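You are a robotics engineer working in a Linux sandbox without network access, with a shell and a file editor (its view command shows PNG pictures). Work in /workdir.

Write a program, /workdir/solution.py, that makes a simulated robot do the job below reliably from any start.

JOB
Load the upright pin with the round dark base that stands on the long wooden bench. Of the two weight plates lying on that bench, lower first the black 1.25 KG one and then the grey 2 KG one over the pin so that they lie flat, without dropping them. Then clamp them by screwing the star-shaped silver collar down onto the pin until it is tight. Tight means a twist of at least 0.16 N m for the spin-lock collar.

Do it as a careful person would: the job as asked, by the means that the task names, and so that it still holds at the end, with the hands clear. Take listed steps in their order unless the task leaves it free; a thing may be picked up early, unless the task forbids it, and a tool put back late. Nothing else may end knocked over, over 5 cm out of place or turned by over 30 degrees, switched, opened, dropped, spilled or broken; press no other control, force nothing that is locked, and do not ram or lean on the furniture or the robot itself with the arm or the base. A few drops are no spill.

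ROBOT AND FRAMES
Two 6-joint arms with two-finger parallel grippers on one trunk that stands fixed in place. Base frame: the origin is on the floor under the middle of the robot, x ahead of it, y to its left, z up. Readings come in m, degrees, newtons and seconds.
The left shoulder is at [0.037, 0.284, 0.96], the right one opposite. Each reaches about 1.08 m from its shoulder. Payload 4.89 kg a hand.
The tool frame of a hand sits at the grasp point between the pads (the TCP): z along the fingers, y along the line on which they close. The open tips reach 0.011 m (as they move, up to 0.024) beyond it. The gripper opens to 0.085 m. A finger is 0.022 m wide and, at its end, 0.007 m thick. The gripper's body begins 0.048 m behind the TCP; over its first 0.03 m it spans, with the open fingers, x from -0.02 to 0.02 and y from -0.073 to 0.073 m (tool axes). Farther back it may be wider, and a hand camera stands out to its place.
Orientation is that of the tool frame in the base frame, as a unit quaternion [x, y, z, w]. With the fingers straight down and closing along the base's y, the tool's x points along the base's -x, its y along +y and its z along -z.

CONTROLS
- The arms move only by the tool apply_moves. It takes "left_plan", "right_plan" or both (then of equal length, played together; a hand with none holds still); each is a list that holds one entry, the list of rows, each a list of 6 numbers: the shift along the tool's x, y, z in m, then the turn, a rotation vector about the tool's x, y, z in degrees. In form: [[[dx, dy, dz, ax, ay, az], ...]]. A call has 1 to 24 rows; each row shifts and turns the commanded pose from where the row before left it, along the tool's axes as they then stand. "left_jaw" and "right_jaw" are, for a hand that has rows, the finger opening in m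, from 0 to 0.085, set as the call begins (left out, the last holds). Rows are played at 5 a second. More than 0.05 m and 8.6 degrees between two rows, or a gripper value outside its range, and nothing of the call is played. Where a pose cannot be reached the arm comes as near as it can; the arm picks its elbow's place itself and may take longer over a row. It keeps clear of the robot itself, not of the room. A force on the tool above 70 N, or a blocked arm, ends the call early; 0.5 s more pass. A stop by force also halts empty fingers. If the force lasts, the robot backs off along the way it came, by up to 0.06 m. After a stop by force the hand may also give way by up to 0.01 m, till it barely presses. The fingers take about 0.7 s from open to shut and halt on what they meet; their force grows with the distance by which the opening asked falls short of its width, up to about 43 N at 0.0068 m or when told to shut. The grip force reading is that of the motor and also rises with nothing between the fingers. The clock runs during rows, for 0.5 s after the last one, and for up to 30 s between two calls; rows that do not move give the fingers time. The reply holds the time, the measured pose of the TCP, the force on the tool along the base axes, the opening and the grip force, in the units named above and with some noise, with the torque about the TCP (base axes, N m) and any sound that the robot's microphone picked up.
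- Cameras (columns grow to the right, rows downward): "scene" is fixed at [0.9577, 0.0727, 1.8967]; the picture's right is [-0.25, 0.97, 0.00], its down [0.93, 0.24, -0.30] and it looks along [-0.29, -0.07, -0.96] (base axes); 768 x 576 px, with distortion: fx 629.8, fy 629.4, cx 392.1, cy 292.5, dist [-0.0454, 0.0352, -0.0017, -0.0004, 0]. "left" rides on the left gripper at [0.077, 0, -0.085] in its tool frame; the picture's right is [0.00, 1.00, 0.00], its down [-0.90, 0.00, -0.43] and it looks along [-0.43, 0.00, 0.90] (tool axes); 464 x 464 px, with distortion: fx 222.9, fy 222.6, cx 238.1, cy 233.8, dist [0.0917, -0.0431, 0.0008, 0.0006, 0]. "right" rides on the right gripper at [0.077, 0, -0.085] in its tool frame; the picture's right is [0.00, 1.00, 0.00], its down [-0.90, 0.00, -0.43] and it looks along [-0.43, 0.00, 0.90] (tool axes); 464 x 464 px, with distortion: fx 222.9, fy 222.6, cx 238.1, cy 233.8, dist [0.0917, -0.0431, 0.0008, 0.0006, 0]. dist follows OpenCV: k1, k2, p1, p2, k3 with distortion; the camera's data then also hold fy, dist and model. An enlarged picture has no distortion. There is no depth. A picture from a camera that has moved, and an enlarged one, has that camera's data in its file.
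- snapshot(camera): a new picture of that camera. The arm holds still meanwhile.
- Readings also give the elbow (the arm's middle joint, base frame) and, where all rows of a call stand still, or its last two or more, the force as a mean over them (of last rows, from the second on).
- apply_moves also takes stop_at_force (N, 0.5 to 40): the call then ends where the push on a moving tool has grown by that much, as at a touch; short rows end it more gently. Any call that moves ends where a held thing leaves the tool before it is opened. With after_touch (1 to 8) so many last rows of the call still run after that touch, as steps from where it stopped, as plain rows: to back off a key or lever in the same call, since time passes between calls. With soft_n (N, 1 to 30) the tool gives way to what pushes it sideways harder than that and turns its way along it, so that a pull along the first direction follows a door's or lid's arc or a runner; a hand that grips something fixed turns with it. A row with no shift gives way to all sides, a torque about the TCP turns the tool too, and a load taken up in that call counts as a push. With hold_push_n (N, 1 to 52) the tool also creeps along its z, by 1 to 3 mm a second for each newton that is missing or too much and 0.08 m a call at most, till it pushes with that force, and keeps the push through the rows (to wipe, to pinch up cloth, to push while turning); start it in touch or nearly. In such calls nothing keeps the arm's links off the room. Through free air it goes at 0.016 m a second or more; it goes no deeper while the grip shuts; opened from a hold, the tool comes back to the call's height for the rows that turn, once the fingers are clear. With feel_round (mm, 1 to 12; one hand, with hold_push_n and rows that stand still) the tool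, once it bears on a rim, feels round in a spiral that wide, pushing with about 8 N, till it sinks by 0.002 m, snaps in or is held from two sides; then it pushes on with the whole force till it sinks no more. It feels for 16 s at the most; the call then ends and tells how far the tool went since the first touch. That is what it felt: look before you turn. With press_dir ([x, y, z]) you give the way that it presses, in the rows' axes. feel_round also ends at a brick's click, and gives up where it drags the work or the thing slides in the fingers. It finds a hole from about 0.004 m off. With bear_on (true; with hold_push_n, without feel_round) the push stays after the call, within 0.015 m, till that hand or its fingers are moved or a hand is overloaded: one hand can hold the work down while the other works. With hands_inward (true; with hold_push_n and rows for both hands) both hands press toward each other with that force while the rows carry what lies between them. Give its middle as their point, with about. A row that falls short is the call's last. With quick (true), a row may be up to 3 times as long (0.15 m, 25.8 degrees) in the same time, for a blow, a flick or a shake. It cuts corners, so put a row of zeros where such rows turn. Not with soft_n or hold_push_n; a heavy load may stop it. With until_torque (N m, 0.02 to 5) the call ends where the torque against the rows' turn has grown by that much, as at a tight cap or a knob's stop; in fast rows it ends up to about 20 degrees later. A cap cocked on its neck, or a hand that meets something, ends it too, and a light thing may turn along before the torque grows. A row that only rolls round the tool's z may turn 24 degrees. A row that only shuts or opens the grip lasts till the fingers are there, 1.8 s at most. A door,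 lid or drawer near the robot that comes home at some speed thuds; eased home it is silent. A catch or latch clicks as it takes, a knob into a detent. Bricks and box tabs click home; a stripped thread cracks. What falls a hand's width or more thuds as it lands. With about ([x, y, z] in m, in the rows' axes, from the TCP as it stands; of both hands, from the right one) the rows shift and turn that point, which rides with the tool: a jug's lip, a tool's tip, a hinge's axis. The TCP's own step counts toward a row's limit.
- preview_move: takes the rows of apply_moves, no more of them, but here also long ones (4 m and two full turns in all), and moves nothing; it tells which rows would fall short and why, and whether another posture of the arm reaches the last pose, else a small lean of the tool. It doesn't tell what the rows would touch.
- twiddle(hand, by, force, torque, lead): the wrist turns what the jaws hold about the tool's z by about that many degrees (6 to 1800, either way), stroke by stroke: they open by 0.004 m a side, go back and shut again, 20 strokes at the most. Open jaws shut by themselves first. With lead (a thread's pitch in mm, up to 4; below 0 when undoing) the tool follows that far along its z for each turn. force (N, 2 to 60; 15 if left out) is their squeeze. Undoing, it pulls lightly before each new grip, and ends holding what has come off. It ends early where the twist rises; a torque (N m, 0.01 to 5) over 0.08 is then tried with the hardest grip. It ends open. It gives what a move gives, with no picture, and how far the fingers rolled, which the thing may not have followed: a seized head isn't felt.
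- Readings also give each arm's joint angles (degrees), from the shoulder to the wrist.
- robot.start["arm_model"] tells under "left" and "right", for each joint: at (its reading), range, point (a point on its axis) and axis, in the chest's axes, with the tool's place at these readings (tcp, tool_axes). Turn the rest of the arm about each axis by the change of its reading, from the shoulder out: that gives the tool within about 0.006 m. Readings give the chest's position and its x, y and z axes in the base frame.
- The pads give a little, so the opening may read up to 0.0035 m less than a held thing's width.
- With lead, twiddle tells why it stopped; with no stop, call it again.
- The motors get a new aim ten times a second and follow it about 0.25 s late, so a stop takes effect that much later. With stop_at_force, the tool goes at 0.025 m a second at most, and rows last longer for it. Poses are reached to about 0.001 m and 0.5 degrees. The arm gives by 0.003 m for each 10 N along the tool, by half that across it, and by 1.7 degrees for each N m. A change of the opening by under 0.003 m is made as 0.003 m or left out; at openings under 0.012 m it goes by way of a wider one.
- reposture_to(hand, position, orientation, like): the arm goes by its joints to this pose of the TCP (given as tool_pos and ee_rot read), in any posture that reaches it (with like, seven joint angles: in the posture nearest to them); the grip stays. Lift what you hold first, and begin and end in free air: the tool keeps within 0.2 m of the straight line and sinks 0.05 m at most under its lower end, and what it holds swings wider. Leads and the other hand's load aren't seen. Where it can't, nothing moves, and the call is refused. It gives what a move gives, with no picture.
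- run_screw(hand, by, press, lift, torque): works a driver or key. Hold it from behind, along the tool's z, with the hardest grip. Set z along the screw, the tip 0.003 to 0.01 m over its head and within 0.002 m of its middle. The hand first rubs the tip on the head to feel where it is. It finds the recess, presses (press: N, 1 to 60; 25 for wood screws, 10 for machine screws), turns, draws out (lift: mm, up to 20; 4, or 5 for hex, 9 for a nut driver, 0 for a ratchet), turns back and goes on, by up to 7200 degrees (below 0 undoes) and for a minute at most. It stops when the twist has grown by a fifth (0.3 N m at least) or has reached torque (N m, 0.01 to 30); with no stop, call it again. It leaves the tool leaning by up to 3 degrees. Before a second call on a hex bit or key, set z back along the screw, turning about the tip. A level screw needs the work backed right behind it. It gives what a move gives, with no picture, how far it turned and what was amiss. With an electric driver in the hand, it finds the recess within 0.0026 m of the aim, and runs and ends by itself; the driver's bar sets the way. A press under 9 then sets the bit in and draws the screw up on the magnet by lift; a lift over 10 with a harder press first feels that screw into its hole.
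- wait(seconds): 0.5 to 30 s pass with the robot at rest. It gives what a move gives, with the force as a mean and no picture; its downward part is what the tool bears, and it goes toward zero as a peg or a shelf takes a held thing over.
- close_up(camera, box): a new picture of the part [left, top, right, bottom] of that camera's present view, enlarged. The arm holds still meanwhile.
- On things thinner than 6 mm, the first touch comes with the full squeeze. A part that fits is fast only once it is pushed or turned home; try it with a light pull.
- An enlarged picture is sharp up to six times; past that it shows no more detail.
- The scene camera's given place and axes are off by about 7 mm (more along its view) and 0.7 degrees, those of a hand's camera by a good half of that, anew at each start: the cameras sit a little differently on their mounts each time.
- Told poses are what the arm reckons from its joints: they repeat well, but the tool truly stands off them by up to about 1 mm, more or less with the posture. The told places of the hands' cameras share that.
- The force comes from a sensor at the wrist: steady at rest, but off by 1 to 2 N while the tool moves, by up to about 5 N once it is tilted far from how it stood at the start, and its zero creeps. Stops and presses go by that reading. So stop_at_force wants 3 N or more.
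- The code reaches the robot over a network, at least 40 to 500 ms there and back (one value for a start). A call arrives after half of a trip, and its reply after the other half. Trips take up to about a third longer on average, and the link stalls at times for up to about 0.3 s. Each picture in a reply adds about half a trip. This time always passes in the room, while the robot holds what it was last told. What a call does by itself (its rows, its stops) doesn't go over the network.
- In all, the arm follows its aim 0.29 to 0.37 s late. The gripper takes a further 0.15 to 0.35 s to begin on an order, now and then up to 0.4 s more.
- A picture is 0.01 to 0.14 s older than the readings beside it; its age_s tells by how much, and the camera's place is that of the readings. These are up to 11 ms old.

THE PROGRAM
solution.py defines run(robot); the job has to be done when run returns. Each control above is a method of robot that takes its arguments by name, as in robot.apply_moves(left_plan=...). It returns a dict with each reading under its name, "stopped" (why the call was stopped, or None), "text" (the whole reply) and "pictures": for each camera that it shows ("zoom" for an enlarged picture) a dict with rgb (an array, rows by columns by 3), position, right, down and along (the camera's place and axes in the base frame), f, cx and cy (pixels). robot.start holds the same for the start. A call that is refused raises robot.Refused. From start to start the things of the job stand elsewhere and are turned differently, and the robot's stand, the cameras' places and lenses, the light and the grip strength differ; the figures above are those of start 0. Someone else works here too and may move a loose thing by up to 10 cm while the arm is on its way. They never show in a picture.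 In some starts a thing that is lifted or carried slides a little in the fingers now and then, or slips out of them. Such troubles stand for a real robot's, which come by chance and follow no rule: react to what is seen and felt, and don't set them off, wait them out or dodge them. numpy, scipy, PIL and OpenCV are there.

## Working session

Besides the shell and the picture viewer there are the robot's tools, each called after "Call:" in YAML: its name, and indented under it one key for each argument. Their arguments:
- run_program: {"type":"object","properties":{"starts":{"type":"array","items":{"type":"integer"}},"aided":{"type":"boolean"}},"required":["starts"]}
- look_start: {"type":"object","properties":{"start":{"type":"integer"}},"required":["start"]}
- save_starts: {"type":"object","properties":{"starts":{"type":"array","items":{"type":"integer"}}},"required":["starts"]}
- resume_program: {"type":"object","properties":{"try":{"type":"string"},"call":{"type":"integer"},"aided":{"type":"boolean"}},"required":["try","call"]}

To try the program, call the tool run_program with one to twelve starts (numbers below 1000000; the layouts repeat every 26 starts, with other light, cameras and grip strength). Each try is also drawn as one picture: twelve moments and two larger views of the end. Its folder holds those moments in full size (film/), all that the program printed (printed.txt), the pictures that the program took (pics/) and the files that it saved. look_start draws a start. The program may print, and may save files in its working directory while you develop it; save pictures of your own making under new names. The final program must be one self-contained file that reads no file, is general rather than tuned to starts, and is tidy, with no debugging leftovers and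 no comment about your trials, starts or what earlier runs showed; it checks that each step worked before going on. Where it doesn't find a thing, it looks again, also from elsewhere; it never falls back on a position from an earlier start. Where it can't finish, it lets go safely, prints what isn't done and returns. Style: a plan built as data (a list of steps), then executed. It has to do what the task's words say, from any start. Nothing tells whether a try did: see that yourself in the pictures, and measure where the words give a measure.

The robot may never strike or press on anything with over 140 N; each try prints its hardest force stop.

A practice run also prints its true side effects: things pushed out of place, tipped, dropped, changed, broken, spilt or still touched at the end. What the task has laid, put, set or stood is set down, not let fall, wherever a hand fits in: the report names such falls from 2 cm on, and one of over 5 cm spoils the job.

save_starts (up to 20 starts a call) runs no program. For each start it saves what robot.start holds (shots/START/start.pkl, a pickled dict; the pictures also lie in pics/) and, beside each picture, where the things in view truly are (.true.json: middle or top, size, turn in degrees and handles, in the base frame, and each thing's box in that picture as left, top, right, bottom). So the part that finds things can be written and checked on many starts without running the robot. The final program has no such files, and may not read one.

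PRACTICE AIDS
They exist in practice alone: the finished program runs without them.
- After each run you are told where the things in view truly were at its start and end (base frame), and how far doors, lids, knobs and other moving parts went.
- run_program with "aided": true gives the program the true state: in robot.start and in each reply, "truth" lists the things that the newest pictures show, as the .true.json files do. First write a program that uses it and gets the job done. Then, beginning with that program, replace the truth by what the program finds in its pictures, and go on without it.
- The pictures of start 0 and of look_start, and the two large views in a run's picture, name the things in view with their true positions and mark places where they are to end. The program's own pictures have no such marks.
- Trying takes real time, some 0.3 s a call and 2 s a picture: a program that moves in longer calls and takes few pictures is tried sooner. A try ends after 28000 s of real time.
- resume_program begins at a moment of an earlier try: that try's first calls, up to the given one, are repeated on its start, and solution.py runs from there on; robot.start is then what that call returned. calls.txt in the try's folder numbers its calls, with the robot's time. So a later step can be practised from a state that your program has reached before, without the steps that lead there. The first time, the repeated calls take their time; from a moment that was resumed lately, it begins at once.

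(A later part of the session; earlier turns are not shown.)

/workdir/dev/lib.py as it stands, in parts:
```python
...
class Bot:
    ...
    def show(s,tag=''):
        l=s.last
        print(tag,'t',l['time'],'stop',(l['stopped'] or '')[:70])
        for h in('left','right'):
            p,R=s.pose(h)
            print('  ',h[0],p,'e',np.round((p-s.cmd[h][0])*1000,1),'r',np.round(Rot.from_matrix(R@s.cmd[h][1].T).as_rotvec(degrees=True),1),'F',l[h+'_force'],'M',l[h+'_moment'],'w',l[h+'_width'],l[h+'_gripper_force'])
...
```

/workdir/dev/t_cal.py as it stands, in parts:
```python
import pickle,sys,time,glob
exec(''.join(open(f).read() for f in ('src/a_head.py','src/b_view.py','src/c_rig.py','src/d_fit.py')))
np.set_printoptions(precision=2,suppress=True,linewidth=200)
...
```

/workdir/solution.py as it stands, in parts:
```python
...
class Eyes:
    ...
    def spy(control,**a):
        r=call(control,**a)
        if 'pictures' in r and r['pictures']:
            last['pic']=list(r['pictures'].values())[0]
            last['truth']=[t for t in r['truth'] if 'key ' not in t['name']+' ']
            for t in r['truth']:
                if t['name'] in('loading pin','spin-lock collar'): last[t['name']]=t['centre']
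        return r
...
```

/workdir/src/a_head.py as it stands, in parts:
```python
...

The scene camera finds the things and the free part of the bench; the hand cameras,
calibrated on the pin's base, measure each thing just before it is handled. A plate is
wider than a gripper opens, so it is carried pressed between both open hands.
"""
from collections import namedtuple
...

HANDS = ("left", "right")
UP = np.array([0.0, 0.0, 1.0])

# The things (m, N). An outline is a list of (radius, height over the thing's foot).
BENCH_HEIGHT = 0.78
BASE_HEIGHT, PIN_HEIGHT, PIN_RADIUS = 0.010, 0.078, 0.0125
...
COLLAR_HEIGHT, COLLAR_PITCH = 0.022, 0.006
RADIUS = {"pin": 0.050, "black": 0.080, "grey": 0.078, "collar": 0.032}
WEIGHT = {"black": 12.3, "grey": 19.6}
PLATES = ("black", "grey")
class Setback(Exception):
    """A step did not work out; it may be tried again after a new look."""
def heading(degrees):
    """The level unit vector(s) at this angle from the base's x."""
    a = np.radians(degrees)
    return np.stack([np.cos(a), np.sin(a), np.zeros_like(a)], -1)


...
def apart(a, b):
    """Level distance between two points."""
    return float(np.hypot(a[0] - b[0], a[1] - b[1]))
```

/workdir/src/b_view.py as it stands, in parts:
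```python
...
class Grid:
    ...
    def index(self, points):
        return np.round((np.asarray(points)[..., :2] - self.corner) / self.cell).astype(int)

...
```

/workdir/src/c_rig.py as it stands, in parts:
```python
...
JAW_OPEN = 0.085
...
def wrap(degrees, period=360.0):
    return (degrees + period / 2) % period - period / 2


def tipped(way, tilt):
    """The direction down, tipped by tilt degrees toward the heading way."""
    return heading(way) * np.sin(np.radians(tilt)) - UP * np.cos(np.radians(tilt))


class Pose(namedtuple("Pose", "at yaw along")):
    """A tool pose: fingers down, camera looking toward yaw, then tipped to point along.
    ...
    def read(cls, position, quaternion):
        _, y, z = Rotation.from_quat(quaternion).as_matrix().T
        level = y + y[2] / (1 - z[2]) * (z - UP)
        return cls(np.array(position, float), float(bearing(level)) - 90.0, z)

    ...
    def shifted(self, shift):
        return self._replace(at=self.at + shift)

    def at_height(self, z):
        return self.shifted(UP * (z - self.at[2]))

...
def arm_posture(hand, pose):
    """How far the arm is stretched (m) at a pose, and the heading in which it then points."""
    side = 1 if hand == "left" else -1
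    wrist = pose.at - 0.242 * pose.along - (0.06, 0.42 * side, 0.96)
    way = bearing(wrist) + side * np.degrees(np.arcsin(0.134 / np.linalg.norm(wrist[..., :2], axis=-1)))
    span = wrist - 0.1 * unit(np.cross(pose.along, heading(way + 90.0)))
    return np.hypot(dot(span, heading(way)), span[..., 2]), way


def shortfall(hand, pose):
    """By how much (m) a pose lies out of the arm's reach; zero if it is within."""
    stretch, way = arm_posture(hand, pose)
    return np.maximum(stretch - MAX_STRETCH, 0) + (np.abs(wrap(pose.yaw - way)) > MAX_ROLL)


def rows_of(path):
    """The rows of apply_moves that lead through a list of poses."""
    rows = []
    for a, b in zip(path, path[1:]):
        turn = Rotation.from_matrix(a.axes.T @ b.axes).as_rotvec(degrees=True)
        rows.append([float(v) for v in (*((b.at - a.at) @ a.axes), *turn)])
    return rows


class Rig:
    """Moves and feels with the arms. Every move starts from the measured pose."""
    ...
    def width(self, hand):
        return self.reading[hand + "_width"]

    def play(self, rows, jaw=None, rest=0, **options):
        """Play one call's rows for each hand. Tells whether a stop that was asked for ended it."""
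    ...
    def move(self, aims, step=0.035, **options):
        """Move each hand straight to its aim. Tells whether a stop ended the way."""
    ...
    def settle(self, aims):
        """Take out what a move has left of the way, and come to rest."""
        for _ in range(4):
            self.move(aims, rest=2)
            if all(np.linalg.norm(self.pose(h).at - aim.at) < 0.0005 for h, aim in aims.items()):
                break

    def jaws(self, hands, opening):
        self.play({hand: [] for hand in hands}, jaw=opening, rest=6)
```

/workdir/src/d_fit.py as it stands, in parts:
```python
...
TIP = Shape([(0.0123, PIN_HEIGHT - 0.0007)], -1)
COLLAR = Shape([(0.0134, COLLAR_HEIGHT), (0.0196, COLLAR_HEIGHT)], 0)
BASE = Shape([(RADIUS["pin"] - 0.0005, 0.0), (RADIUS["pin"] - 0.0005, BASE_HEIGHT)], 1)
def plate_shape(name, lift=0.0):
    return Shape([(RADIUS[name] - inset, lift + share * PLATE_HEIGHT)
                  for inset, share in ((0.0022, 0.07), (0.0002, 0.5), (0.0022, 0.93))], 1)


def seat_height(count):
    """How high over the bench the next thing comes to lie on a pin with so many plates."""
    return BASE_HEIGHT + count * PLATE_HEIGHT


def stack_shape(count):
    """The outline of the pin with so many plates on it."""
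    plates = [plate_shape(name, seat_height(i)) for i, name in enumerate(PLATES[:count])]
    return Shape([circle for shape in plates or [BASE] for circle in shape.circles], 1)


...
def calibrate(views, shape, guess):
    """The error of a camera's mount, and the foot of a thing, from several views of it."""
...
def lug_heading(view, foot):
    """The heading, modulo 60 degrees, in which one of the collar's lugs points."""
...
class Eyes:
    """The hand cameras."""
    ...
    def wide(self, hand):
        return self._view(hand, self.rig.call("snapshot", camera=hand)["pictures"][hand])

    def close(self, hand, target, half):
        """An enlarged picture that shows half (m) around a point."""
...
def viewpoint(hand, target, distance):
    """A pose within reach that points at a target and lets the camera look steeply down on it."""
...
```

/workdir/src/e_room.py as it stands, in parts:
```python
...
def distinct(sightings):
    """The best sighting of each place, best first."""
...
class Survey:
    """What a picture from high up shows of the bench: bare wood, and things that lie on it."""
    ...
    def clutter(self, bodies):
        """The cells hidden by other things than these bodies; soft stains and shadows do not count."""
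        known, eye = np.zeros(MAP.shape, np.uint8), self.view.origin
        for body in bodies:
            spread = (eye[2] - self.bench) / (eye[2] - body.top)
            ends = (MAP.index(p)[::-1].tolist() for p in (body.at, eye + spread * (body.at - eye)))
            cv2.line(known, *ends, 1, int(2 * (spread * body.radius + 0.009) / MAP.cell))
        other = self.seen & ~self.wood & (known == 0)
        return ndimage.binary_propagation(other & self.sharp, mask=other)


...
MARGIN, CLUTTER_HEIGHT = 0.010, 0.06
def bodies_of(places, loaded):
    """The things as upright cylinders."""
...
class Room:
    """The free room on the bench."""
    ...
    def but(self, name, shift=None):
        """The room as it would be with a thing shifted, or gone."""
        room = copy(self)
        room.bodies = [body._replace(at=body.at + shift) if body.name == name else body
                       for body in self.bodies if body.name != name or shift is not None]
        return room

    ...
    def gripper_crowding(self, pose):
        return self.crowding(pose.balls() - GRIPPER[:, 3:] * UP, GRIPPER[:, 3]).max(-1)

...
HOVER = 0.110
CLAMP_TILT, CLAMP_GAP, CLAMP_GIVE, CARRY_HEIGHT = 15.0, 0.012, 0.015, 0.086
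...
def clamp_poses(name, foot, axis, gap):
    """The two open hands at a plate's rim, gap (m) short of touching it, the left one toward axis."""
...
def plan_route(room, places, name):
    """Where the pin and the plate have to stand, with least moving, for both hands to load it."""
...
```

```bash
cd /workdir && python - <<'EOF'
import re
p='src/a_head.py'; s=open(p).read()
s=s.replace('''The scene camera finds the things and the free part of the bench; the hand cameras,
calibrated on the pin's base, measure each thing just before it is handled. A plate is
wider than a gripper opens, so it is carried pressed between both open hands.
''','''The hand cameras, calibrated on the pin's base, find the things and the free part of the
bench from high up, and measure each thing from close by just before it is handled. A plate
is wider than a gripper opens, so it is carried to the pin pressed between both open hands;
where they cannot both reach it, one hand first brings it nearer.
''')
s=s.replace('''HANDS = ("left", "right")
''','''HANDS = {"left": 1, "right": -1}  # each with its side of the robot
''')
s=s.replace("# The things (m, N). An outline is a list of (radius, height over the thing's foot).","# The things (m, N). A thing's place is its foot: the middle of its underside.")
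open(p,'w').write(s)
p='src/c_rig.py'; s=open(p).read()
s=s.replace('''    side = 1 if hand == "left" else -1
''','''    side = HANDS[hand]
''')
s=s.replace('''def rows_of(path):''','''def nearer_hand(*points):
    return min(HANDS, key=lambda hand: max(arm_posture(hand, Pose(p, 0.0, -UP))[0] for p in points))


def rows_of(path):''')
open(p,'w').write(s)
p='src/d_fit.py'; s=open(p).read()
s+='''

def calibration_poses(hand, target):
    """Poses that point at a target from different sides, distances and rolls of the wrist."""
    way = arm_posture(hand, Pose(target, 0.0, -UP))[1]
    poses = []
    for roll, distance, tilt, swing in ((110, 0.21, 22, 0), (0, 0.16, 28, 55), (0, 0.20, 25, 0),
                                        (0, 0.16, 28, -55), (-110, 0.15, 22, 0)):
        options = [Pose(target - distance * along, way + roll, along) for ease in np.linspace(0, 1, 9)
                   for along in [tipped(way + swing * (1 - ease), tilt + 15 * ease)]]
        poses.append(min(options, key=lambda pose: shortfall(hand, pose)))
    return poses
'''
open(p,'w').write(s)
p='src/e_room.py'; s=open(p).read()
s=s.replace('''        return ndimage.binary_propagation(other & self.sharp, mask=other)
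''','''        return ndimage.binary_dilation(ndimage.binary_propagation(other & self.sharp, mask=other))
''')
s+='''

# One hand's grips: the TCP's height over the thing's foot, how far it stands to the side and
# back along the fingers, the width that is felt, and the tilts that the hand may have.
Grip = namedtuple("Grip", "height side back width tilts")
THROUGH_THE_HOLE = Grip(0.020, 0.046, 0.0, 0.068, (0, 8))
GRIPS = {"black": THROUGH_THE_HOLE, "grey": THROUGH_THE_HOLE,
         "pin": Grip(0.062, 0.0, 0.004, 0.024, (0, 15, 30)),
         "collar": Grip(0.011, 0.0, 0.011, 0.0616, (0, 8, 15, 22, 30))}


def grip_pose(name, foot, yaw, tilt):
    grip, along = GRIPS[name], tipped(yaw, tilt)
    return Pose(foot + grip.height * UP + grip.side * heading(yaw + 90.0) - grip.back * along, yaw, along)


def grip_costs(room, hand, name, foot, yaws, tilt):
    """For each yaw, what speaks against that grip; 1 is too much."""
    pose = grip_pose(name, foot, yaws, tilt)
    high = pose.shifted(UP * np.maximum(room.bench + HOVER - pose.at[..., 2:], 0))
    roll = np.abs(wrap(yaws - arm_posture(hand, pose)[1]))
    return (0.7 * room.but(name).gripper_crowding(pose) / MARGIN + tilt / 200 + roll / 2000
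            + 1000 * np.maximum(shortfall(hand, pose), shortfall(hand, high)))


def best_grip(name, yaws, costs):
    """The yaw and the tilt with the lowest costs(tilt)."""
    table = np.array([costs(tilt) for tilt in GRIPS[name].tilts])
    i, j = np.unravel_index(table.argmin(), table.shape)
    if table[i, j] >= 1:
        raise Setback(f"no grip reaches the {name}")
    return yaws[j], GRIPS[name].tilts[i]
'''
open(p,'w').write(s)
EOF
cat > src/f_clamp.py <<'EOF'


# ---------------------------------------------------------------- two hands on a plate

SQUEEZE, ARM_STIFFNESS = 45.0, 3400.0
# Where to try the hole next, round the expected place of the pin.
PROBES = [np.zeros(3)] + [r * heading(a) for r, n in ((0.0035, 6), (0.007, 12)) for a in np.arange(n) * 360.0 / n]


class Clamp:
    """A plate pressed between both open hands, which stand at its rim when this is made."""

    def __init__(self, rig, name, axis):
        self.rig, self.name, self.way = rig, name, heading(axis)
        self.poses = clamp_poses(name, np.zeros(3), axis, 0.0)
        self.zeros = {hand: rig.force(hand) for hand in HANDS}

    def _felt(self):
        """The plate's foot, how far the hands stand from their places on it, the squeeze, the load."""
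        left, right = (self.rig.pose(hand).at - self.poses[hand].at for hand in HANDS)
        on_left, on_right = (self.rig.force(hand) - self.zeros[hand] for hand in HANDS)
        return (left + right) / 2, left - right, (on_left - on_right) @ self.way / 2, -(on_left + on_right)[2]

    @property
    def foot(self):
        return self._felt()[0]

    def bears_plate(self):
        """Whether the plate's whole weight hangs on the hands."""
        return abs(self._felt()[3] - WEIGHT[self.name]) < 4.0

    def is_shut(self):
        _, skew, squeeze, _ = self._felt()
        return squeeze > 0.6 * SQUEEZE and abs(skew @ self.way + 0.0035) < 0.005

    def _shift(self, shift, spread, step):
        count = int(np.linalg.norm([shift, spread]) / step) + 3
        self.rig.play({hand: [[*((shift + side * spread) / count @ self.poses[hand].axes).tolist(), 0, 0, 0]] * count
                       for hand, side in HANDS.items()}, rest=2)

    def nudge(self, foot):
        """Move the plate toward a place, while the hands keep their squeeze and stay opposite."""
        now, skew, squeeze, _ = self._felt()
        across = np.cross(UP, self.way)
        spread = np.clip((squeeze - SQUEEZE) / ARM_STIFFNESS, -0.004, 0.004) * self.way
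        self._shift(foot - now, spread - 0.35 * (skew @ across) * across - 0.5 * skew[2] * UP, 0.02)

    def carry(self, foot):
        """Move the plate through free air."""
        for _ in range(16):
            if not self.is_shut():
                raise Setback(f"the {self.name} plate has slipped")
            way = foot - self.foot
            if np.linalg.norm(way) < 0.0008:
                break
            self.nudge(self.foot + way * min(1.0, 0.06 / np.linalg.norm(way)))

    def pick_up(self, foot):
        self._shift(np.zeros(3), -(CLAMP_GAP - 0.001) * self.way, 0.006)
        for _ in range(5):
            self.nudge(foot)
        if not self.is_shut():
            raise Setback(f"the {self.name} plate is not between the hands")
        for height in (0.004, 0.005, 0.006, 0.010, 0.012):
            self.nudge(foot + height * UP)
        if not self.bears_plate():
            raise Setback(f"what was lifted does not weigh as the {self.name} plate does")

    def _sinks(self, foot, heights):
        """Lower the plate by these heights over a place. Tells whether it met nothing."""
        for height in heights:
            self.nudge(foot + height * UP)
            if not self.bears_plate():
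                return False
        return True

    def thread(self, pin):
        """Bring the plate's hole over the pin's tip."""
        for probe in PROBES:
            self.carry(pin + probe + (PIN_HEIGHT + 0.004) * UP)
            if self._sinks(pin + probe, PIN_HEIGHT - np.array([0.0, 0.002, 0.004, 0.007])):
                return
            self.carry(pin + probe + (PIN_HEIGHT + 0.004) * UP)
        raise Setback(f"the {self.name} plate does not go over the pin")

    def set_down(self, z):
        """Lower the plate till it rests. Tells whether it then lies level at the height z."""
        place = at_height(self.foot, z)
        self._sinks(place, np.arange(0.004, self.foot[2] - z, 0.015)[::-1])
        for _ in range(8):
            foot, skew, _, load = self._felt()
            if load < 3.0:
                return abs(foot[2] - z) < 0.004 and abs(skew[2]) < 0.004
            self.nudge(at_height(place, foot[2] - 0.002))
        return False

    def release(self):
        self._shift(np.zeros(3), (max(self._felt()[2], 0) / ARM_STIFFNESS + 0.011) * self.way, 0.003)
EOF
cat > src/g_job.py <<'EOF'


# ---------------------------------------------------------------- the job

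PARK = {hand: Pose(np.array([0.45, 0.45 * side, 1.10]), 0.0, -UP) for hand, side in HANDS.items()}
OUTLOOKS = [(0.72, 0.25), (0.66, 0.45), (0.80, 0.17)]
LOW_LIFT = 0.008
THREAD_START = 0.061  # the collar's foot over the bench, where it meets the thread
SCREW_PUSH, TIGHT_TWIST = 5.0, 0.30


class Job:
    """What is known of the things, and the ways to handle them."""

    def __init__(self, robot):
        self.rig = Rig(robot)
        self.eyes = Eyes(self.rig)
        self.bench, self.places, self.room = BENCH_HEIGHT, {}, None
        self.loaded = self.offered = 0  # plates on the pin, and plates that were brought over it

    # -- moving

    def go(self, aims):
        """Lead hands to their aims over all that stands on the bench; a hand with no aim parks."""
        poses, high = {hand: self.rig.pose(hand) for hand in HANDS}, self.bench + HOVER
        low = {hand: pose.at_height(high) for hand, pose in poses.items() if pose.at[2] < high - 0.004}
        if low:
            self.rig.move(low, step=0.015)
        self.rig.move({**PARK, **aims}, rest=2)

    def descend(self, aims):
        """Come down to the aims from straight above."""
        self.go({hand: aim.at_height(max(self.bench + HOVER, aim.at[2] + 0.03)) for hand, aim in aims.items()})
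        if self.rig.move(aims, step=0.005, stop_at_force=6):
            raise Setback("a hand met something on its way down")
        self.rig.settle(aims)

    def shut(self, hand, name):
        self.rig.jaws([hand], 0.0)
        self.check_grip(hand, name)

    def check_grip(self, hand, name):
        if abs(self.rig.width(hand) - GRIPS[name].width) > 0.005:
            raise Setback(f"the {name} is not in the fingers as it should be")

    def touch_down(self, hand, depth, force):
        """Lower the hand till the push on it has grown by force. Tells whether it has."""
        return self.rig.move({hand: self.rig.pose(hand).shifted(-depth * UP)}, step=0.0015, stop_at_force=force)

    def let_go(self):
        self.rig.jaws(HANDS, JAW_OPEN)
        self.go({})

    # -- looking

    def take_stock(self, first=0):
        """Find the things from high up, and from other places as long as some are missing."""
        surveys = []
        for x, y in np.roll(OUTLOOKS, -first, 0):
            self.go({hand: Pose(np.array([x, y * side, 1.20]), 0.0, tipped(0.0, 10.0)) for hand, side in HANDS.items()})
            surveys += [Survey(self.eyes.wide(hand), self.bench) for hand in HANDS]
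            plates, bases, collars = (distinct(sighting for survey in surveys for sighting in getattr(survey, kind))
                                      for kind in ("plates", "bases", "collars"))
            loaded = 0 if bases else 3 - len(plates)
            if self.loaded <= loaded <= self.offered and len(plates) >= 2 - loaded:
                discs = bases[:1] + sorted(plates[:2], key=lambda sighting: sighting.brightness)
                self.places = {name: disc.foot for name, disc in zip(("pin",) + PLATES[loaded:], discs)}
                if collars:
                    self.places["collar"] = collars[0].foot
                self.loaded, self.room = loaded, Room(surveys, bodies_of(self.places, loaded))
                return
        raise Setback("the pin and the plates were not all found")

    def measure(self, hands, name, shape, guess, reach=0.02):
        """Measure a thing with the cameras of these hands, from where they are."""
        radius, height = np.max(shape.circles, 0)
        views = [self.eyes.close(hand, guess + height * UP, 1.25 * radius + reach) for hand in hands]
        foot, merit = locate(views, shape, guess, reach)
        if merit < 0.55:
            raise Setback(f"the {name} is not where it was")
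        return foot

    def find_plate(self, hand, name):
        self.go({hand: viewpoint(hand, self.places[name], 0.17)})
        return self.measure([hand], name, plate_shape(name), self.places[name])

    def find_pin(self, hand):
        """The pin's foot, and that of its outline: plates lie round the pin with some play."""
        self.go({hand: viewpoint(hand, self.places["pin"] + PIN_HEIGHT * UP, 0.12)})
        outline = self.measure([hand], "pin", stack_shape(self.loaded), self.places["pin"], 0.025)
        self.places["pin"] = outline
        return self.measure([hand], "pin's tip", TIP, outline, 0.004) if self.loaded else outline, outline

    def find_collar(self, hand, guess, reach):
        """The collar's foot, and the yaws in which the fingers close on two of its lugs."""
        self.go({hand: viewpoint(hand, guess + COLLAR_HEIGHT * UP, 0.11)})
        view = self.eyes.close(hand, guess + COLLAR_HEIGHT * UP, RADIUS["collar"] + reach)
        foot, merit = locate([view], COLLAR, guess, reach)
        if merit < 0.7:
            raise Setback("the collar is not where it was")
        return foot, lug_heading(view, foot) + 90.0 + 60.0 * np.arange(6)

    def calibrate_cameras(self):
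        heights = []
        for hand in HANDS:
            self.eyes.errors.pop(hand, None)
            views = []
            for pose in calibration_poses(hand, self.places["pin"]):
                self.go({hand: pose})
                views.append(self.eyes.close(hand, self.places["pin"], 0.08))
            self.eyes.errors[hand], self.places["pin"] = calibrate(views, BASE, self.places["pin"])
            heights.append(self.places["pin"][2])
        self.bench = float(np.mean(heights))

    # -- the plates

    def relocate(self, name, goal):
        """With one hand, lift a plate or the pin a little and set it down elsewhere."""
        rig, hand = self.rig, nearer_hand(self.places[name], goal)
        foot = self.find_pin(hand)[0] if name == "pin" else self.find_plate(hand, name)
        yaws = np.arange(0.0, 360.0, 10.0)
        yaw, tilt = best_grip(name, yaws, lambda tilt: np.max(
            [grip_costs(self.room, hand, name, place, yaws, tilt) for place in np.linspace(foot, goal, 9)], 0))
        grip = grip_pose(name, foot, yaw, tilt)
        self.descend({hand: grip})
        empty = rig.force(hand)[2]
        self.shut(hand, name)
        try:
            for step in (0.004, 0.002):
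                rig.move({hand: grip.shifted(LOW_LIFT * UP)}, step=step, rest=2)
            rig.move({hand: grip.shifted(goal - foot + LOW_LIFT * UP)}, step=0.015, rest=2)
            self.check_grip(hand, name)
        finally:
            self.touch_down(hand, 0.025, max(empty - rig.force(hand)[2], 0) + 3)
        rig.jaws([hand], JAW_OPEN)
        self.room = self.room.but(name, goal - self.places[name])
        self.places[name] = goal

    def load(self, name):
        """Lay a plate over the pin, unless it is there already."""
        if self.loaded == PLATES.index(name):
            route = plan_route(self.room, self.places, name)
            for thing, goal in (("pin", route.pin), (name, route.spot)):
                if apart(self.places[thing], goal) > 0.001:
                    self.relocate(thing, goal)
            self.lay_on_pin(name, route.axis)
        self.find_pin(nearer_hand(self.places["pin"]))

    def lay_on_pin(self, name, axis):
        pin, outline = self.find_pin(nearer_hand(self.places["pin"]))
        poses = clamp_poses(name, self.places[name], axis, CLAMP_GAP)
        self.go({hand: pose.at_height(self.bench + HOVER) for hand, pose in poses.items()})
        foot = self.measure(HANDS, name, plate_shape(name), self.places[name], 0.012)
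        self.descend(clamp_poses(name, foot, axis, CLAMP_GAP))
        clamp = Clamp(self.rig, name, axis)
        try:
            clamp.pick_up(foot)
            clamp.carry(foot + CARRY_HEIGHT * UP)
            self.offered = self.loaded + 1
            clamp.carry(pin + CARRY_HEIGHT * UP)
            clamp.thread(pin - outline + self.measure(HANDS, "pin", stack_shape(self.loaded), outline, 0.008))
        except Setback:
            if clamp.is_shut() and clamp.foot[2] > self.bench + PIN_HEIGHT - 0.003:
                clamp.carry(at_height(clamp.foot, self.bench + CARRY_HEIGHT))
                clamp.carry(foot + CARRY_HEIGHT * UP)
            clamp.set_down(self.bench)
            clamp.release()
            raise
        lies_flat = clamp.set_down(self.bench + seat_height(self.loaded))
        clamp.release()
        if not lies_flat:
            raise Setback(f"the {name} plate did not come to lie flat")
        self.loaded += 1

    # -- the collar

    def set_collar(self):
        """Put the collar over the pin's tip and down to where the thread begins."""
        if "collar" not in self.places:
            raise Setback("the collar was not found")
        rig, hand = self.rig, nearer_hand(self.places["pin"], self.places["collar"])
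        pin = self.find_pin(hand)[0]
        foot, yaws = self.find_collar(hand, self.places["collar"], 0.02)
        over = pin + (PIN_HEIGHT + 0.004) * UP
        yaw, tilt = best_grip("collar", yaws, lambda tilt: np.maximum(
            grip_costs(self.room, hand, "collar", foot, yaws, tilt),
            grip_costs(self.room, hand, "collar", over + 0.006 * UP, yaws, tilt)))
        grip = grip_pose("collar", foot, yaw, tilt)
        self.descend({hand: grip})
        self.shut(hand, "collar")
        try:
            rig.move({hand: grip.shifted(UP * (over[2] + 0.006 - foot[2]))}, step=0.015)
            aim = grip_pose("collar", over, yaw, tilt)
            rig.settle({hand: aim.shifted(0.006 * UP)})
            self.check_grip(hand, "collar")
            held = over + 0.006 * UP
            aim = aim.shifted(held - self.measure([hand], "collar", COLLAR, held, 0.008))
            self.slip_on(hand, aim)
        except Setback:
            if rig.width(hand) > 0.04:
                self.go({hand: grip.at_height(self.bench + HOVER + 0.005)})
                self.touch_down(hand, HOVER, 3)
            raise
        rig.jaws([hand], JAW_OPEN)

    def slip_on(self, hand, aim):
        """Lower the collar over the pin's tip, which it is 4 mm above at aim."""
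        way = PIN_HEIGHT + 0.004 - THREAD_START
        for probe in PROBES:
            self.rig.settle({hand: aim.shifted(0.6 * probe)})
            self.touch_down(hand, way + 0.006, 4)
            self.check_grip(hand, "collar")
            if aim.at[2] - self.rig.pose(hand).at[2] > way / 2:
                return
            self.rig.move({hand: self.rig.pose(hand).at_height(aim.at[2])})
        raise Setback("the collar does not go over the pin")

    def tighten(self):
        """Screw the collar down, stroke by stroke, till it bears on the plates and is tight."""
        rig, hand = self.rig, nearer_hand(self.places["pin"])
        foot, yaws = self.find_collar(hand, self.places["pin"] + THREAD_START * UP, 0.02)
        for _ in range(14):
            yaw, tilt, stroke = plan_stroke(hand, foot, yaws)
            grip = grip_pose("collar", foot, yaw, tilt)
            if rig.pose(hand).at[2] > self.bench + HOVER:
                self.descend({hand: grip})
            else:
                rig.settle({hand: grip})
            force, moment = rig.force(hand), rig.moment(hand)
            self.shut(hand, "collar")
            turned = 0.0
            while turned < stroke:
                felt = rig.force(hand) - force
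                twist = (rig.moment(hand) - moment)[2]
                log('   scr', turned, foot, felt, twist)
                if twist > TIGHT_TWIST:
                    rig.jaws([hand], JAW_OPEN)
                    return
                give = np.clip((felt - SCREW_PUSH * UP) * (0.3, 0.3, 1) / ARM_STIFFNESS, -0.002, 0.002)
                shares = np.linspace(0, 1, 11)
                angle = 20.0
                path = [grip_pose("collar", foot + s * (give - UP * COLLAR_PITCH * angle / 360), yaw - turned - s * angle, tilt)
                        for s in shares]
                stopped = rig.play({hand: rows_of(path)}, rest=2, until_torque=TIGHT_TWIST)
                pose = rig.pose(hand)
                foot = pose.at - grip_pose("collar", np.zeros(3), pose.yaw, tilt).at
                turned += angle
            yaws = rig.pose(hand).yaw + 60.0 * np.arange(6)
            rig.jaws([hand], JAW_OPEN)
        raise Setback("the collar does not get tight")


def plan_stroke(hand, foot, yaws):
    """The yaw and tilt in which to take the collar for the longest clockwise stroke, and its angle."""
    angles = np.arange(0.0, 241.0, 10.0)
    for least in (120.0, 60.0, 30.0):
        for tilt in GRIPS["collar"].tilts:
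            free = shortfall(hand, grip_pose("collar", foot, yaws[:, None] - angles, tilt)) == 0
            strokes = (np.cumprod(free, 1) * angles).max(1)
            if strokes.max() >= least:
                return yaws[strokes.argmax()], tilt, strokes.max()
    raise Setback("the collar is out of reach")
EOF
cat > src/h_plan.py <<'EOF'


# ---------------------------------------------------------------- the plan

Step = namedtuple("Step", "text action arguments")
PLAN = [
    Step("calibrate the hand cameras", Job.calibrate_cameras, ()),
    Step("lay the black 1.25 kg plate over the pin", Job.load, ("black",)),
    Step("lay the grey 2 kg plate over the pin", Job.load, ("grey",)),
    Step("put the collar on the pin", Job.set_collar, ()),
    Step("screw the collar tight", Job.tighten, ()),
]
ATTEMPTS = 6


def execute(job, step):
    """Try a step, each time after a new look at the bench. Tells whether it was done."""
    for attempt in range(ATTEMPTS):
        try:
            if attempt:
                job.let_go()
            job.take_stock(attempt)
            step.action(job, *step.arguments)
            return True
        except Setback as setback:
            print(f"{step.text}: {setback}")
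    return False


def run(robot):
    job = Job(robot)
    left = list(PLAN)
    while left and execute(job, left[0]):
        left.pop(0)
    try:
        job.let_go()
    except Setback as setback:
        print(f"the hands could not be taken clear: {setback}")
    print("Not done: " + "; ".join(step.text for step in left) if left else "Done.")
EOF
cat > dev/spy.py <<'EOF'


# ---- development only
import pickle, builtins, time, traceback
np.set_printoptions(precision=4, suppress=True, linewidth=200)
_LOG=open('log.txt','w'); _T={'t':0,'n':0,'truth':{}}; _PICS=[]
def log(*a): builtins.print('%4d %6.1f'%(_T['n'],_T['t']),*a,file=_LOG,flush=True)
def print(*a): log('PRINT',*a); builtins.print(*a)
_KEYS={'weight plate':'P','loading pin':'pin','spin-lock collar':'col'}
def _things(r): return [(_KEYS[t['name']],t['centre'],t['yaw'],t['tilt']) for t in r.get('truth') or [] if t['name'] in _KEYS]
_call=Rig.call
def _spy(self,control,**a):
    r=_call(self,control,**a); _T['n']+=1; _T['t']=r.get('time',_T['t']); _T['last']=r
    if control in('snapshot','close_up'):
        p=dict(list(r['pictures'].values())[0]); _T['things']=_things(r)
        _PICS.append(dict(n=_T['n'],control=control,hand=a['camera'],pic=p,things=_T['things'],step=_T.get('step'),ctx=_T.get('ctx'),err=_T['job'].eyes.errors.get(a['camera']),bench=_T['job'].bench,loaded=_T['job'].loaded))
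    else:
        ex=[x[:170] for x in r['text'].split('\n') if not x.startswith(('left','right','chest','time','stops so far'))and x.strip()]
        if ex: log('  TEXT',ex)
    return r
Rig.call=_spy
def _near(p):
    ts=_T.get('things')
    if not ts: return ''
    return ' '.join('%s%s'%(t[0],np.round((np.array(p[:2])-t[1][:2])*1e3,1)) for t in ts if apart(p,t[1])<0.04)
_locate=locate
def locate(views,shape,guess,reach):
    f,m=_locate(views,shape,guess,reach)
    if not _T.get('survey'): log('  locate r%.3f n%d'%(shape.circles[0][0],len(views)),f,'m%.2f'%m,'moved',np.round((f-guess)[:2]*1e3,1),'err',_near(f))
    return f,m
_sinit=Survey.__init__
def _s(self,*a):
    _T['survey']=1
    try: _sinit(self,*a)
    finally: _T['survey']=0
    log('  survey',*[k+' '+' '.join('%.2f(%.3f,%.3f,%.1f)'%(x.merit,x.foot[0],x.foot[1],x.brightness) for x in getattr(self,k)) for k in('plates','bases','collars')])
Survey.__init__=_s
def _wrap(cls,name,after=None):
    f=getattr(cls,name)
    def g(self,*a,**k):
        if cls is Job: _T['job']=self
        old=_T.get('ctx'); _T['ctx']=name
        if not after: log(name,*[x for x in a if not isinstance(x,(dict,Pose))])
        try: r=f(self,*a,**k)
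        finally: _T['ctx']=old
        if after: log('  '+name,*after(self,r,*a))
        return r
    setattr(cls,name,g)
for _n in('relocate','lay_on_pin','find_pin','find_plate','find_collar','slip_on','let_go'): _wrap(Job,_n)
_wrap(Job,'take_stock',lambda j,r,*a:(j.loaded,{k:v[:2].round(3).tolist() for k,v in j.places.items()},_T.get('things')))
_wrap(Job,'shut',lambda j,r,h,n:(h,n,j.rig.width(h),j.rig.pose(h).at,j.rig.force(h)))
_wrap(Job,'touch_down',lambda j,r,h,d,f:(r,round(f,1),j.rig.pose(h).at,j.rig.force(h),j.rig.width(h)))
_wrap(Clamp,'nudge',lambda c,r,f:(lambda x:(x[0],np.round(x[1]*1e3,1),'F%.0f L%.1f'%x[2:]))(c._felt()))
for _n in('thread','set_down','release'): _wrap(Clamp,_n)
def _fn(name,show):
    f=globals()[name]
    def g(*a):
        r=f(*a); log('  '+name,*show(r)); return r
    globals()[name]=g
_fn('plan_route',lambda r:r); _fn('best_grip',lambda r:r); _fn('plan_stroke',lambda r:r)
_fn('calibrate',lambda r:(np.round(r[0][:3]*1e3,1),np.round(np.degrees(r[0][3:]),2),r[1],_near(r[1])))
_execute=execute
def execute(job,step):
    _T['step']=step.text; _T['job']=job; log('STEP',step.text); return _execute(job,step)
_run=run
def run(robot):
    try: _run(robot)
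    except Exception: log(traceback.format_exc()); raise
    finally: pickle.dump(_PICS,open('data.pkl','wb'))
EOF
cat > dev/build.sh <<'EOF'
#!/bin/sh
# dev/build.sh            -> final program;  dev/build.sh dev/spy.py [...] -> with development additions
cd /workdir && cat src/*.py "$@" > solution.py && python -m py_compile solution.py && rm -rf __pycache__ && wc -l solution.py
EOF
chmod +x dev/build.sh; dev/build.sh dev/spy.py; ls runs/012_start1/pics | head -5; ls runs/012_start1/pics | wc -l
```

```text
1181 solution.py
000_left.json
000_left.png
000_right.json
000_right.png
000_scene.json
42
```

Call:
run_program:
  starts: [0]
  aided: true

```text
start 0: the program ran to its end; ended at 409 s after 237 calls; force stops 0; side effects: none; picture: runs/013_start0/film.png
truly, at the start (base frame, m): weight plate middle [0.796, 0.407, 0.79], turned -103.0 degrees; loading pin middle [0.803, 0.082, 0.819], turned -83.0 degrees; weight plate middle [0.735, -0.397, 0.79], turned 164.0 degrees
truly, at the end (base frame, m): weight plate middle [0.8, 0.081, 0.8], turned -104.0 degrees; loading pin middle [0.803, 0.082, 0.819], turned -83.0 degrees; weight plate middle [0.801, 0.082, 0.82], turned 167.0 degrees
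truly, parts that move: cream keyboard second alt key slides from 0 (shut) to 4 (open) mm: -0 at the start, -0 to -0 on the way, -0 at the end; cream keyboard space key slides from 0 (shut) to 4 (open) mm: -0 at the start, -0 to -0 on the way, -0 at the end; cream keyboard fn key slides from 0 (shut) to 4 (open) mm: -0 at the start, -0 to -0 on the way, -0 at the end; cream keyboard second control key slides from 0 (shut) to 4 (open) mm: -0 at the start, -0 to -0 on the way, -0 at the end; cream keyboard menu key slides from 0 (shut) to 4 (open) mm: -0 at the start, -0 to -0 on the way, -0 at the end; cream keyboard second shift key slides from 0 (shut) to 4 (open) mm: -0 at the start, -0 to -0 on the way, -0 at the end; cream keyboard query key slides from 0 (shut) to 4 (open) mm: -0 at the start, -0 to -0 on the way, -0 at the end; cream keyboard dot key slides from 0 (shut) to 4 (open) mm: -0 at the start, -0 to -0 on the way, -0 at the end
lay the grey 2 kg plate over the pin: the pin and the plates were not all found
put the collar on the pin: the pin and the plates were not all found
put the collar on the pin: the pin and the plates were not all found
put the collar on the pin: the pin and the plates were not all found
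put the collar on the pin: the pin and the plates were not all found
put the collar on the pin: the pin and the plates were not all found
put the collar on the pin: the pin and the plates were not all found
Not done: put the collar on the pin; screw the collar tight
```

```bash
cd /workdir; grep -v "nudge" runs/013_start0/log.txt | cut -c1-260 | head -90
```

```text
   0    0.0 STEP calibrate the hand cameras
   2    2.7   survey plates 1.00(0.797,0.414,-1.8) bases 0.96(0.806,0.090,-1.7) 0.75(1.204,0.693,-1.2) collars 0.79(0.821,-0.106,0.0) 0.42(1.043,0.063,0.0) 0.41(0.959,0.544,0.0)
   3    2.7   survey plates 1.00(0.738,-0.399,-1.0) bases 0.96(0.805,0.081,-1.8) collars 0.81(0.823,-0.122,0.0) 0.54(1.212,-0.456,0.0) 0.45(1.045,-0.055,0.0)
   3    2.7   take_stock 0 {'pin': [0.806, 0.09], 'black': [0.797, 0.414], 'grey': [0.738, -0.399], 'collar': [0.823, -0.122]} [('P', [0.796, 0.407, 0.79], -103.0, 0), ('pin', [0.803, 0.082, 0.819], -83.0, 0), ('P', [0.735, -0.397, 0.79], 164.0, 0), ('col', [0
  13   22.5   calibrate [-2.3 -0.2 -1.9] [ 0.16 -0.66 -0.06] [0.8033 0.082  0.7796] pin[ 0.3 -0. ]
  24   44.6   calibrate [ 1.  -4.9  0.2] [-0.23 -0.02  0.03] [0.8028 0.0817 0.7802] pin[-0.2 -0.3]
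  24   44.6 STEP lay the black 1.25 kg plate over the pin
  26   48.8   survey plates 1.00(0.795,0.406,-1.8) bases 1.00(0.803,0.081,-1.7) 0.71(1.197,0.679,-1.2) collars 0.74(0.819,-0.116,0.0) 0.44(1.046,-0.050,0.0) 0.42(1.006,-0.048,0.0)
  27   48.8   survey plates 1.00(0.736,-0.397,-1.1) bases 0.96(0.803,0.081,-1.8) collars 0.80(0.821,-0.122,0.0) 0.61(1.214,-0.458,0.0) 0.44(1.040,-0.055,0.0)
  27   48.8   take_stock 0 {'pin': [0.803, 0.081], 'black': [0.795, 0.406], 'grey': [0.736, -0.397], 'collar': [0.821, -0.122]} [('P', [0.796, 0.407, 0.79], -103.0, 0), ('pin', [0.803, 0.082, 0.819], -83.0, 0), ('P', [0.735, -0.397, 0.79], 164.0, 0), ('col', [
  27   48.8   plan_route [0.8028 0.0809 0.7799] [0.725  0.33   0.7799] 85.0
  27   48.8 relocate black [0.725  0.33   0.7799]
  27   48.8 find_plate left black
  29   52.9   locate r0.078 n1 [0.796  0.4068 0.7799] m1.00 moved [0.7 1.2] err P[-0.  -0.2]
  29   52.9   best_grip 10.0 0
  36   67.1   shut left black 0.0689 [0.7876 0.4514 0.8   ] [ 0.9 -2.1  0.6]
  40   75.9   TEXT ["stopped in row 12 (left hand): the force on the tool changed by as much as was asked; the commanded pose now lies on the row's line, as far along as the tool got"]
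  40   75.9   touch_down True 15.7 [0.7171 0.3753 0.7997] [-0.9 -0.1 -7.5] 0.0689
  41   78.3 lay_on_pin black 85.0
  41   78.3 find_pin left
  44   83.6   locate r0.050 n1 [0.8031 0.0821 0.7799] m1.00 moved [0.3 1.1] err pin[0.1 0.1]
  48   90.5   locate r0.078 n2 [0.7251 0.3303 0.7799] m2.00 moved [0.1 0.3] err P[0.1 0.3]
  74  137.3   locate r0.050 n2 [0.8029 0.0816 0.7799] m1.44 moved [-0.1 -0.4] err P[-0.1 -0.4] pin[-0.1 -0.4]
  74  137.3 thread [0.8029 0.0816 0.7799]
  79  146.5 set_down 0.7899029068937309
  87  160.5 release
  88  163.9 find_pin left
  91  170.6   locate r0.078 n1 [0.8004 0.0814 0.7799] m0.99 moved [-2.6 -0.6] err P[-0.6  0.4] pin[-2.6 -0.6]
  92  170.6   locate r0.012 n1 [0.8031 0.082  0.7799] m0.78 moved [2.7 0.6] err P[2.1 1. ] pin[ 0.1 -0. ]
  92  170.6 STEP lay the grey 2 kg plate over the pin
  94  174.1   survey plates  bases 0.74(1.198,0.678,-1.2) collars 0.77(0.819,-0.116,0.0) 0.49(0.961,0.624,0.0) 0.44(1.052,0.624,0.0)
  95  174.1   survey plates 1.00(0.735,-0.397,-1.1) bases  collars 0.79(0.819,-0.122,0.0) 0.53(1.214,-0.456,0.0) 0.44(1.042,-0.055,0.0)
  97  177.3   survey plates 0.76(0.802,0.073,-1.8) bases  collars 0.40(1.006,-0.046,0.0) 0.40(1.053,0.625,0.0) 0.40(1.035,0.059,0.0)
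  98  177.3   survey plates 1.00(0.735,-0.398,-1.2) bases  collars 0.79(0.819,-0.121,0.0) 0.49(1.208,-0.456,0.0) 0.42(1.041,-0.057,0.0)
 100  181.2   survey plates  bases  collars 0.78(0.817,-0.116,0.0) 0.45(1.045,-0.046,0.0) 0.45(1.216,-0.443,0.0)
 101  181.2   survey plates 1.00(0.736,-0.397,-0.9) bases  collars 0.79(0.819,-0.121,0.0) 0.55(1.216,-0.452,0.0) 0.46(1.041,-0.055,0.0)
 101  181.2 PRINT lay the grey 2 kg plate over the pin: the pin and the plates were not all found
 101  181.2 let_go
 105  190.4   survey plates 0.75(0.802,0.073,-1.8) bases  collars 0.45(0.953,0.617,0.0) 0.41(1.039,0.059,0.0) 0.39(1.004,-0.046,0.0)
 106  190.4   survey plates 1.00(0.735,-0.398,-1.2) bases  collars 0.72(0.819,-0.121,0.0) 0.47(1.212,-0.454,0.0) 0.45(1.039,-0.061,0.0)
 106  190.4   take_stock 1 {'pin': [0.802, 0.073], 'grey': [0.735, -0.398], 'collar': [0.819, -0.121]} [('P', [0.801, 0.081, 0.8], -104.0, 0), ('pin', [0.803, 0.082, 0.819], -83.0, 0), ('P', [0.735, -0.397, 0.79], 164.0, 0)]
 106  190.4   plan_route [0.802  0.073  0.7799] [ 0.71   -0.36    0.7799] 105.0
 106  190.4 relocate grey [ 0.71   -0.36    0.7799]
 106  190.4 find_plate right grey
 108  194.2   locate r0.076 n1 [ 0.7349 -0.3972  0.7799] m1.00 moved [0.2 0.5] err P[-0.1 -0.2]
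 108  194.2   best_grip 0.0 0
 112  204.5   shut right grey 0.0671 [ 0.7349 -0.352   0.8004] [-2.5  0.1  2.5]
 116  213.6   TEXT ["stopped in row 15 (right hand): the force on the tool changed by as much as was asked; the commanded pose now lies on the row's line, as far along as the tool got"]
 116  213.6   touch_down True 22.4 [ 0.7096 -0.3144  0.8005] [ -0.2   0.5 -15.2] 0.0671
 117  215.9 lay_on_pin grey 105.0
 117  215.9 find_pin left
 120  222.4   locate r0.078 n1 [0.8005 0.0815 0.7799] m1.00 moved [-1.6  8.5] err P[-0.5  0.5] pin[-2.5 -0.5]
 121  222.4   locate r0.012 n1 [0.8032 0.0822 0.7799] m0.99 moved [2.7 0.7] err P[2.2 1.2] pin[0.2 0.2]
 124  227.5   locate r0.076 n2 [ 0.7099 -0.3587  0.7799] m1.86 moved [-0.1  1.3] err P[-0.1  0.3]
 153  281.2   locate r0.078 n2 [0.8002 0.0814 0.7799] m1.28 moved [-0.3 -0.1] err P[-0.8  0.4] pin[-2.8 -0.6] P[-2.8 -0.6]
 153  281.2 thread [0.8029 0.082  0.7799]
 158  290.4 set_down 0.8099029068937309
 166  304.4 release
 167  307.8 find_pin left
 170  314.3   locate r0.078 n1 [0.8004 0.0819 0.7799] m0.97 moved [-0.1  0.4] err P[0.4 0.9] pin[-2.6 -0.1] P[-0.6 -0.1]
 171  314.3   locate r0.012 n1 [0.8032 0.0819 0.7799] m0.56 moved [2.8 0. ] err P[3.2 0.9] pin[ 0.2 -0.1] P[ 2.2 -0.1]
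 171  314.3 STEP put the collar on the pin
 173  317.8   survey plates  bases 0.75(1.196,0.677,-1.1) collars 0.77(0.819,-0.114,0.0) 0.45(0.961,0.624,0.0) 0.44(0.957,0.534,0.0)
 174  317.8   survey plates  bases  collars 0.78(0.819,-0.124,0.0) 0.58(1.214,-0.458,0.0) 0.46(1.041,-0.055,0.0)
 176  320.9   survey plates  bases  collars 0.39(1.004,-0.048,0.0) 0.39(1.057,0.621,0.0) 0.39(1.039,0.059,0.0)
 177  320.9   survey plates  bases  collars 0.82(0.817,-0.121,0.0) 0.47(1.208,-0.456,0.0) 0.41(1.039,-0.061,0.0)
 179  324.7   survey plates  bases  collars 0.76(0.819,-0.116,0.0) 0.45(1.045,-0.046,0.0) 0.45(1.216,-0.443,0.0)
 180  324.7   survey plates  bases  collars 0.81(0.817,-0.121,0.0) 0.54(1.212,-0.454,0.0) 0.44(1.019,0.050,0.0)
 180  324.7 PRINT put the collar on the pin: the pin and the plates were not all found
 180  324.7 let_go
 184  334.0   survey plates  bases  collars 0.42(1.039,0.059,0.0) 0.41(1.004,-0.044,0.0) 0.40(0.957,0.619,0.0)
 185  334.0   survey plates  bases  collars 0.81(0.819,-0.121,0.0) 0.43(1.039,-0.061,0.0) 0.39(1.008,0.046,0.0)
 187  337.8   survey plates  bases  collars 0.70(0.817,-0.114,0.0) 0.45(1.041,0.051,0.0) 0.44(1.045,-0.046,0.0)
 188  337.8   survey plates  bases  collars 0.79(0.819,-0.123,0.0) 0.55(1.210,-0.454,0.0) 0.47(1.041,-0.057,0.0)
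 190  340.5   survey plates  bases  collars 0.74(0.819,-0.114,0.0) 0.46(1.048,-0.050,0.0) 0.43(0.961,0.624,0.0)
 191  340.5   survey plates  bases  collars 0.76(0.819,-0.122,0.0) 0.52(1.214,-0.456,0.0) 0.45(1.040,-0.055,0.0)
 191  340.5 PRINT put the collar on the pin: the pin and the plates were not all found
 191  340.5 let_go
 195  350.6   survey plates  bases  collars 0.78(0.819,-0.116,0.0) 0.46(1.045,-0.048,0.0) 0.43(0.953,0.532,0.0)
 196  350.6   survey plates  bases  collars 0.78(0.819,-0.123,0.0) 0.49(1.210,-0.456,0.0) 0.46(1.041,-0.055,0.0)
 198  353.3   survey plates  bases 0.72(1.197,0.679,-1.2) collars 0.75(0.819,-0.116,0.0) 0.46(1.048,-0.050,0.0) 0.45(1.056,0.624,0.0)
 199  353.3   survey plates  bases  collars 0.78(0.819,-0.122,0.0) 0.54(1.210,-0.458,0.0) 0.46(1.042,-0.055,0.0)
 201  356.5   survey plates  bases  collars 0.41(0.959,0.619,0.0) 0.41(1.057,0.619,0.0) 0.41(1.035,0.059,0.0)
 202  356.5   survey plates  bases  collars 0.81(0.817,-0.121,0.0) 0.47(1.208,-0.456,0.0) 0.40(1.039,-0.057,0.0)
 202  356.5 PRINT put the collar on the pin: the pin and the plates were not all found
 202  356.5 let_go
 206  365.2   survey plates  bases 0.76(1.198,0.678,-1.2) collars 0.73(0.819,-0.114,0.0) 0.43(1.037,-0.056,0.0) 0.41(0.961,0.626,0.0)
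 207  365.2   survey plates  bases  collars 0.80(0.819,-0.122,0.0) 0.54(1.214,-0.454,0.0) 0.45(1.040,-0.055,0.0)
 209  368.4   survey plates  bases  collars 0.40(0.963,0.619,0.0) 0.40(1.006,-0.046,0.0) 0.39(1.057,0.623,0.0)
 210  368.4   survey plates  bases  collars 0.78(0.819,-0.125,0.0) 0.54(1.210,-0.464,0.0) 0.39(1.041,-0.057,0.0)
```

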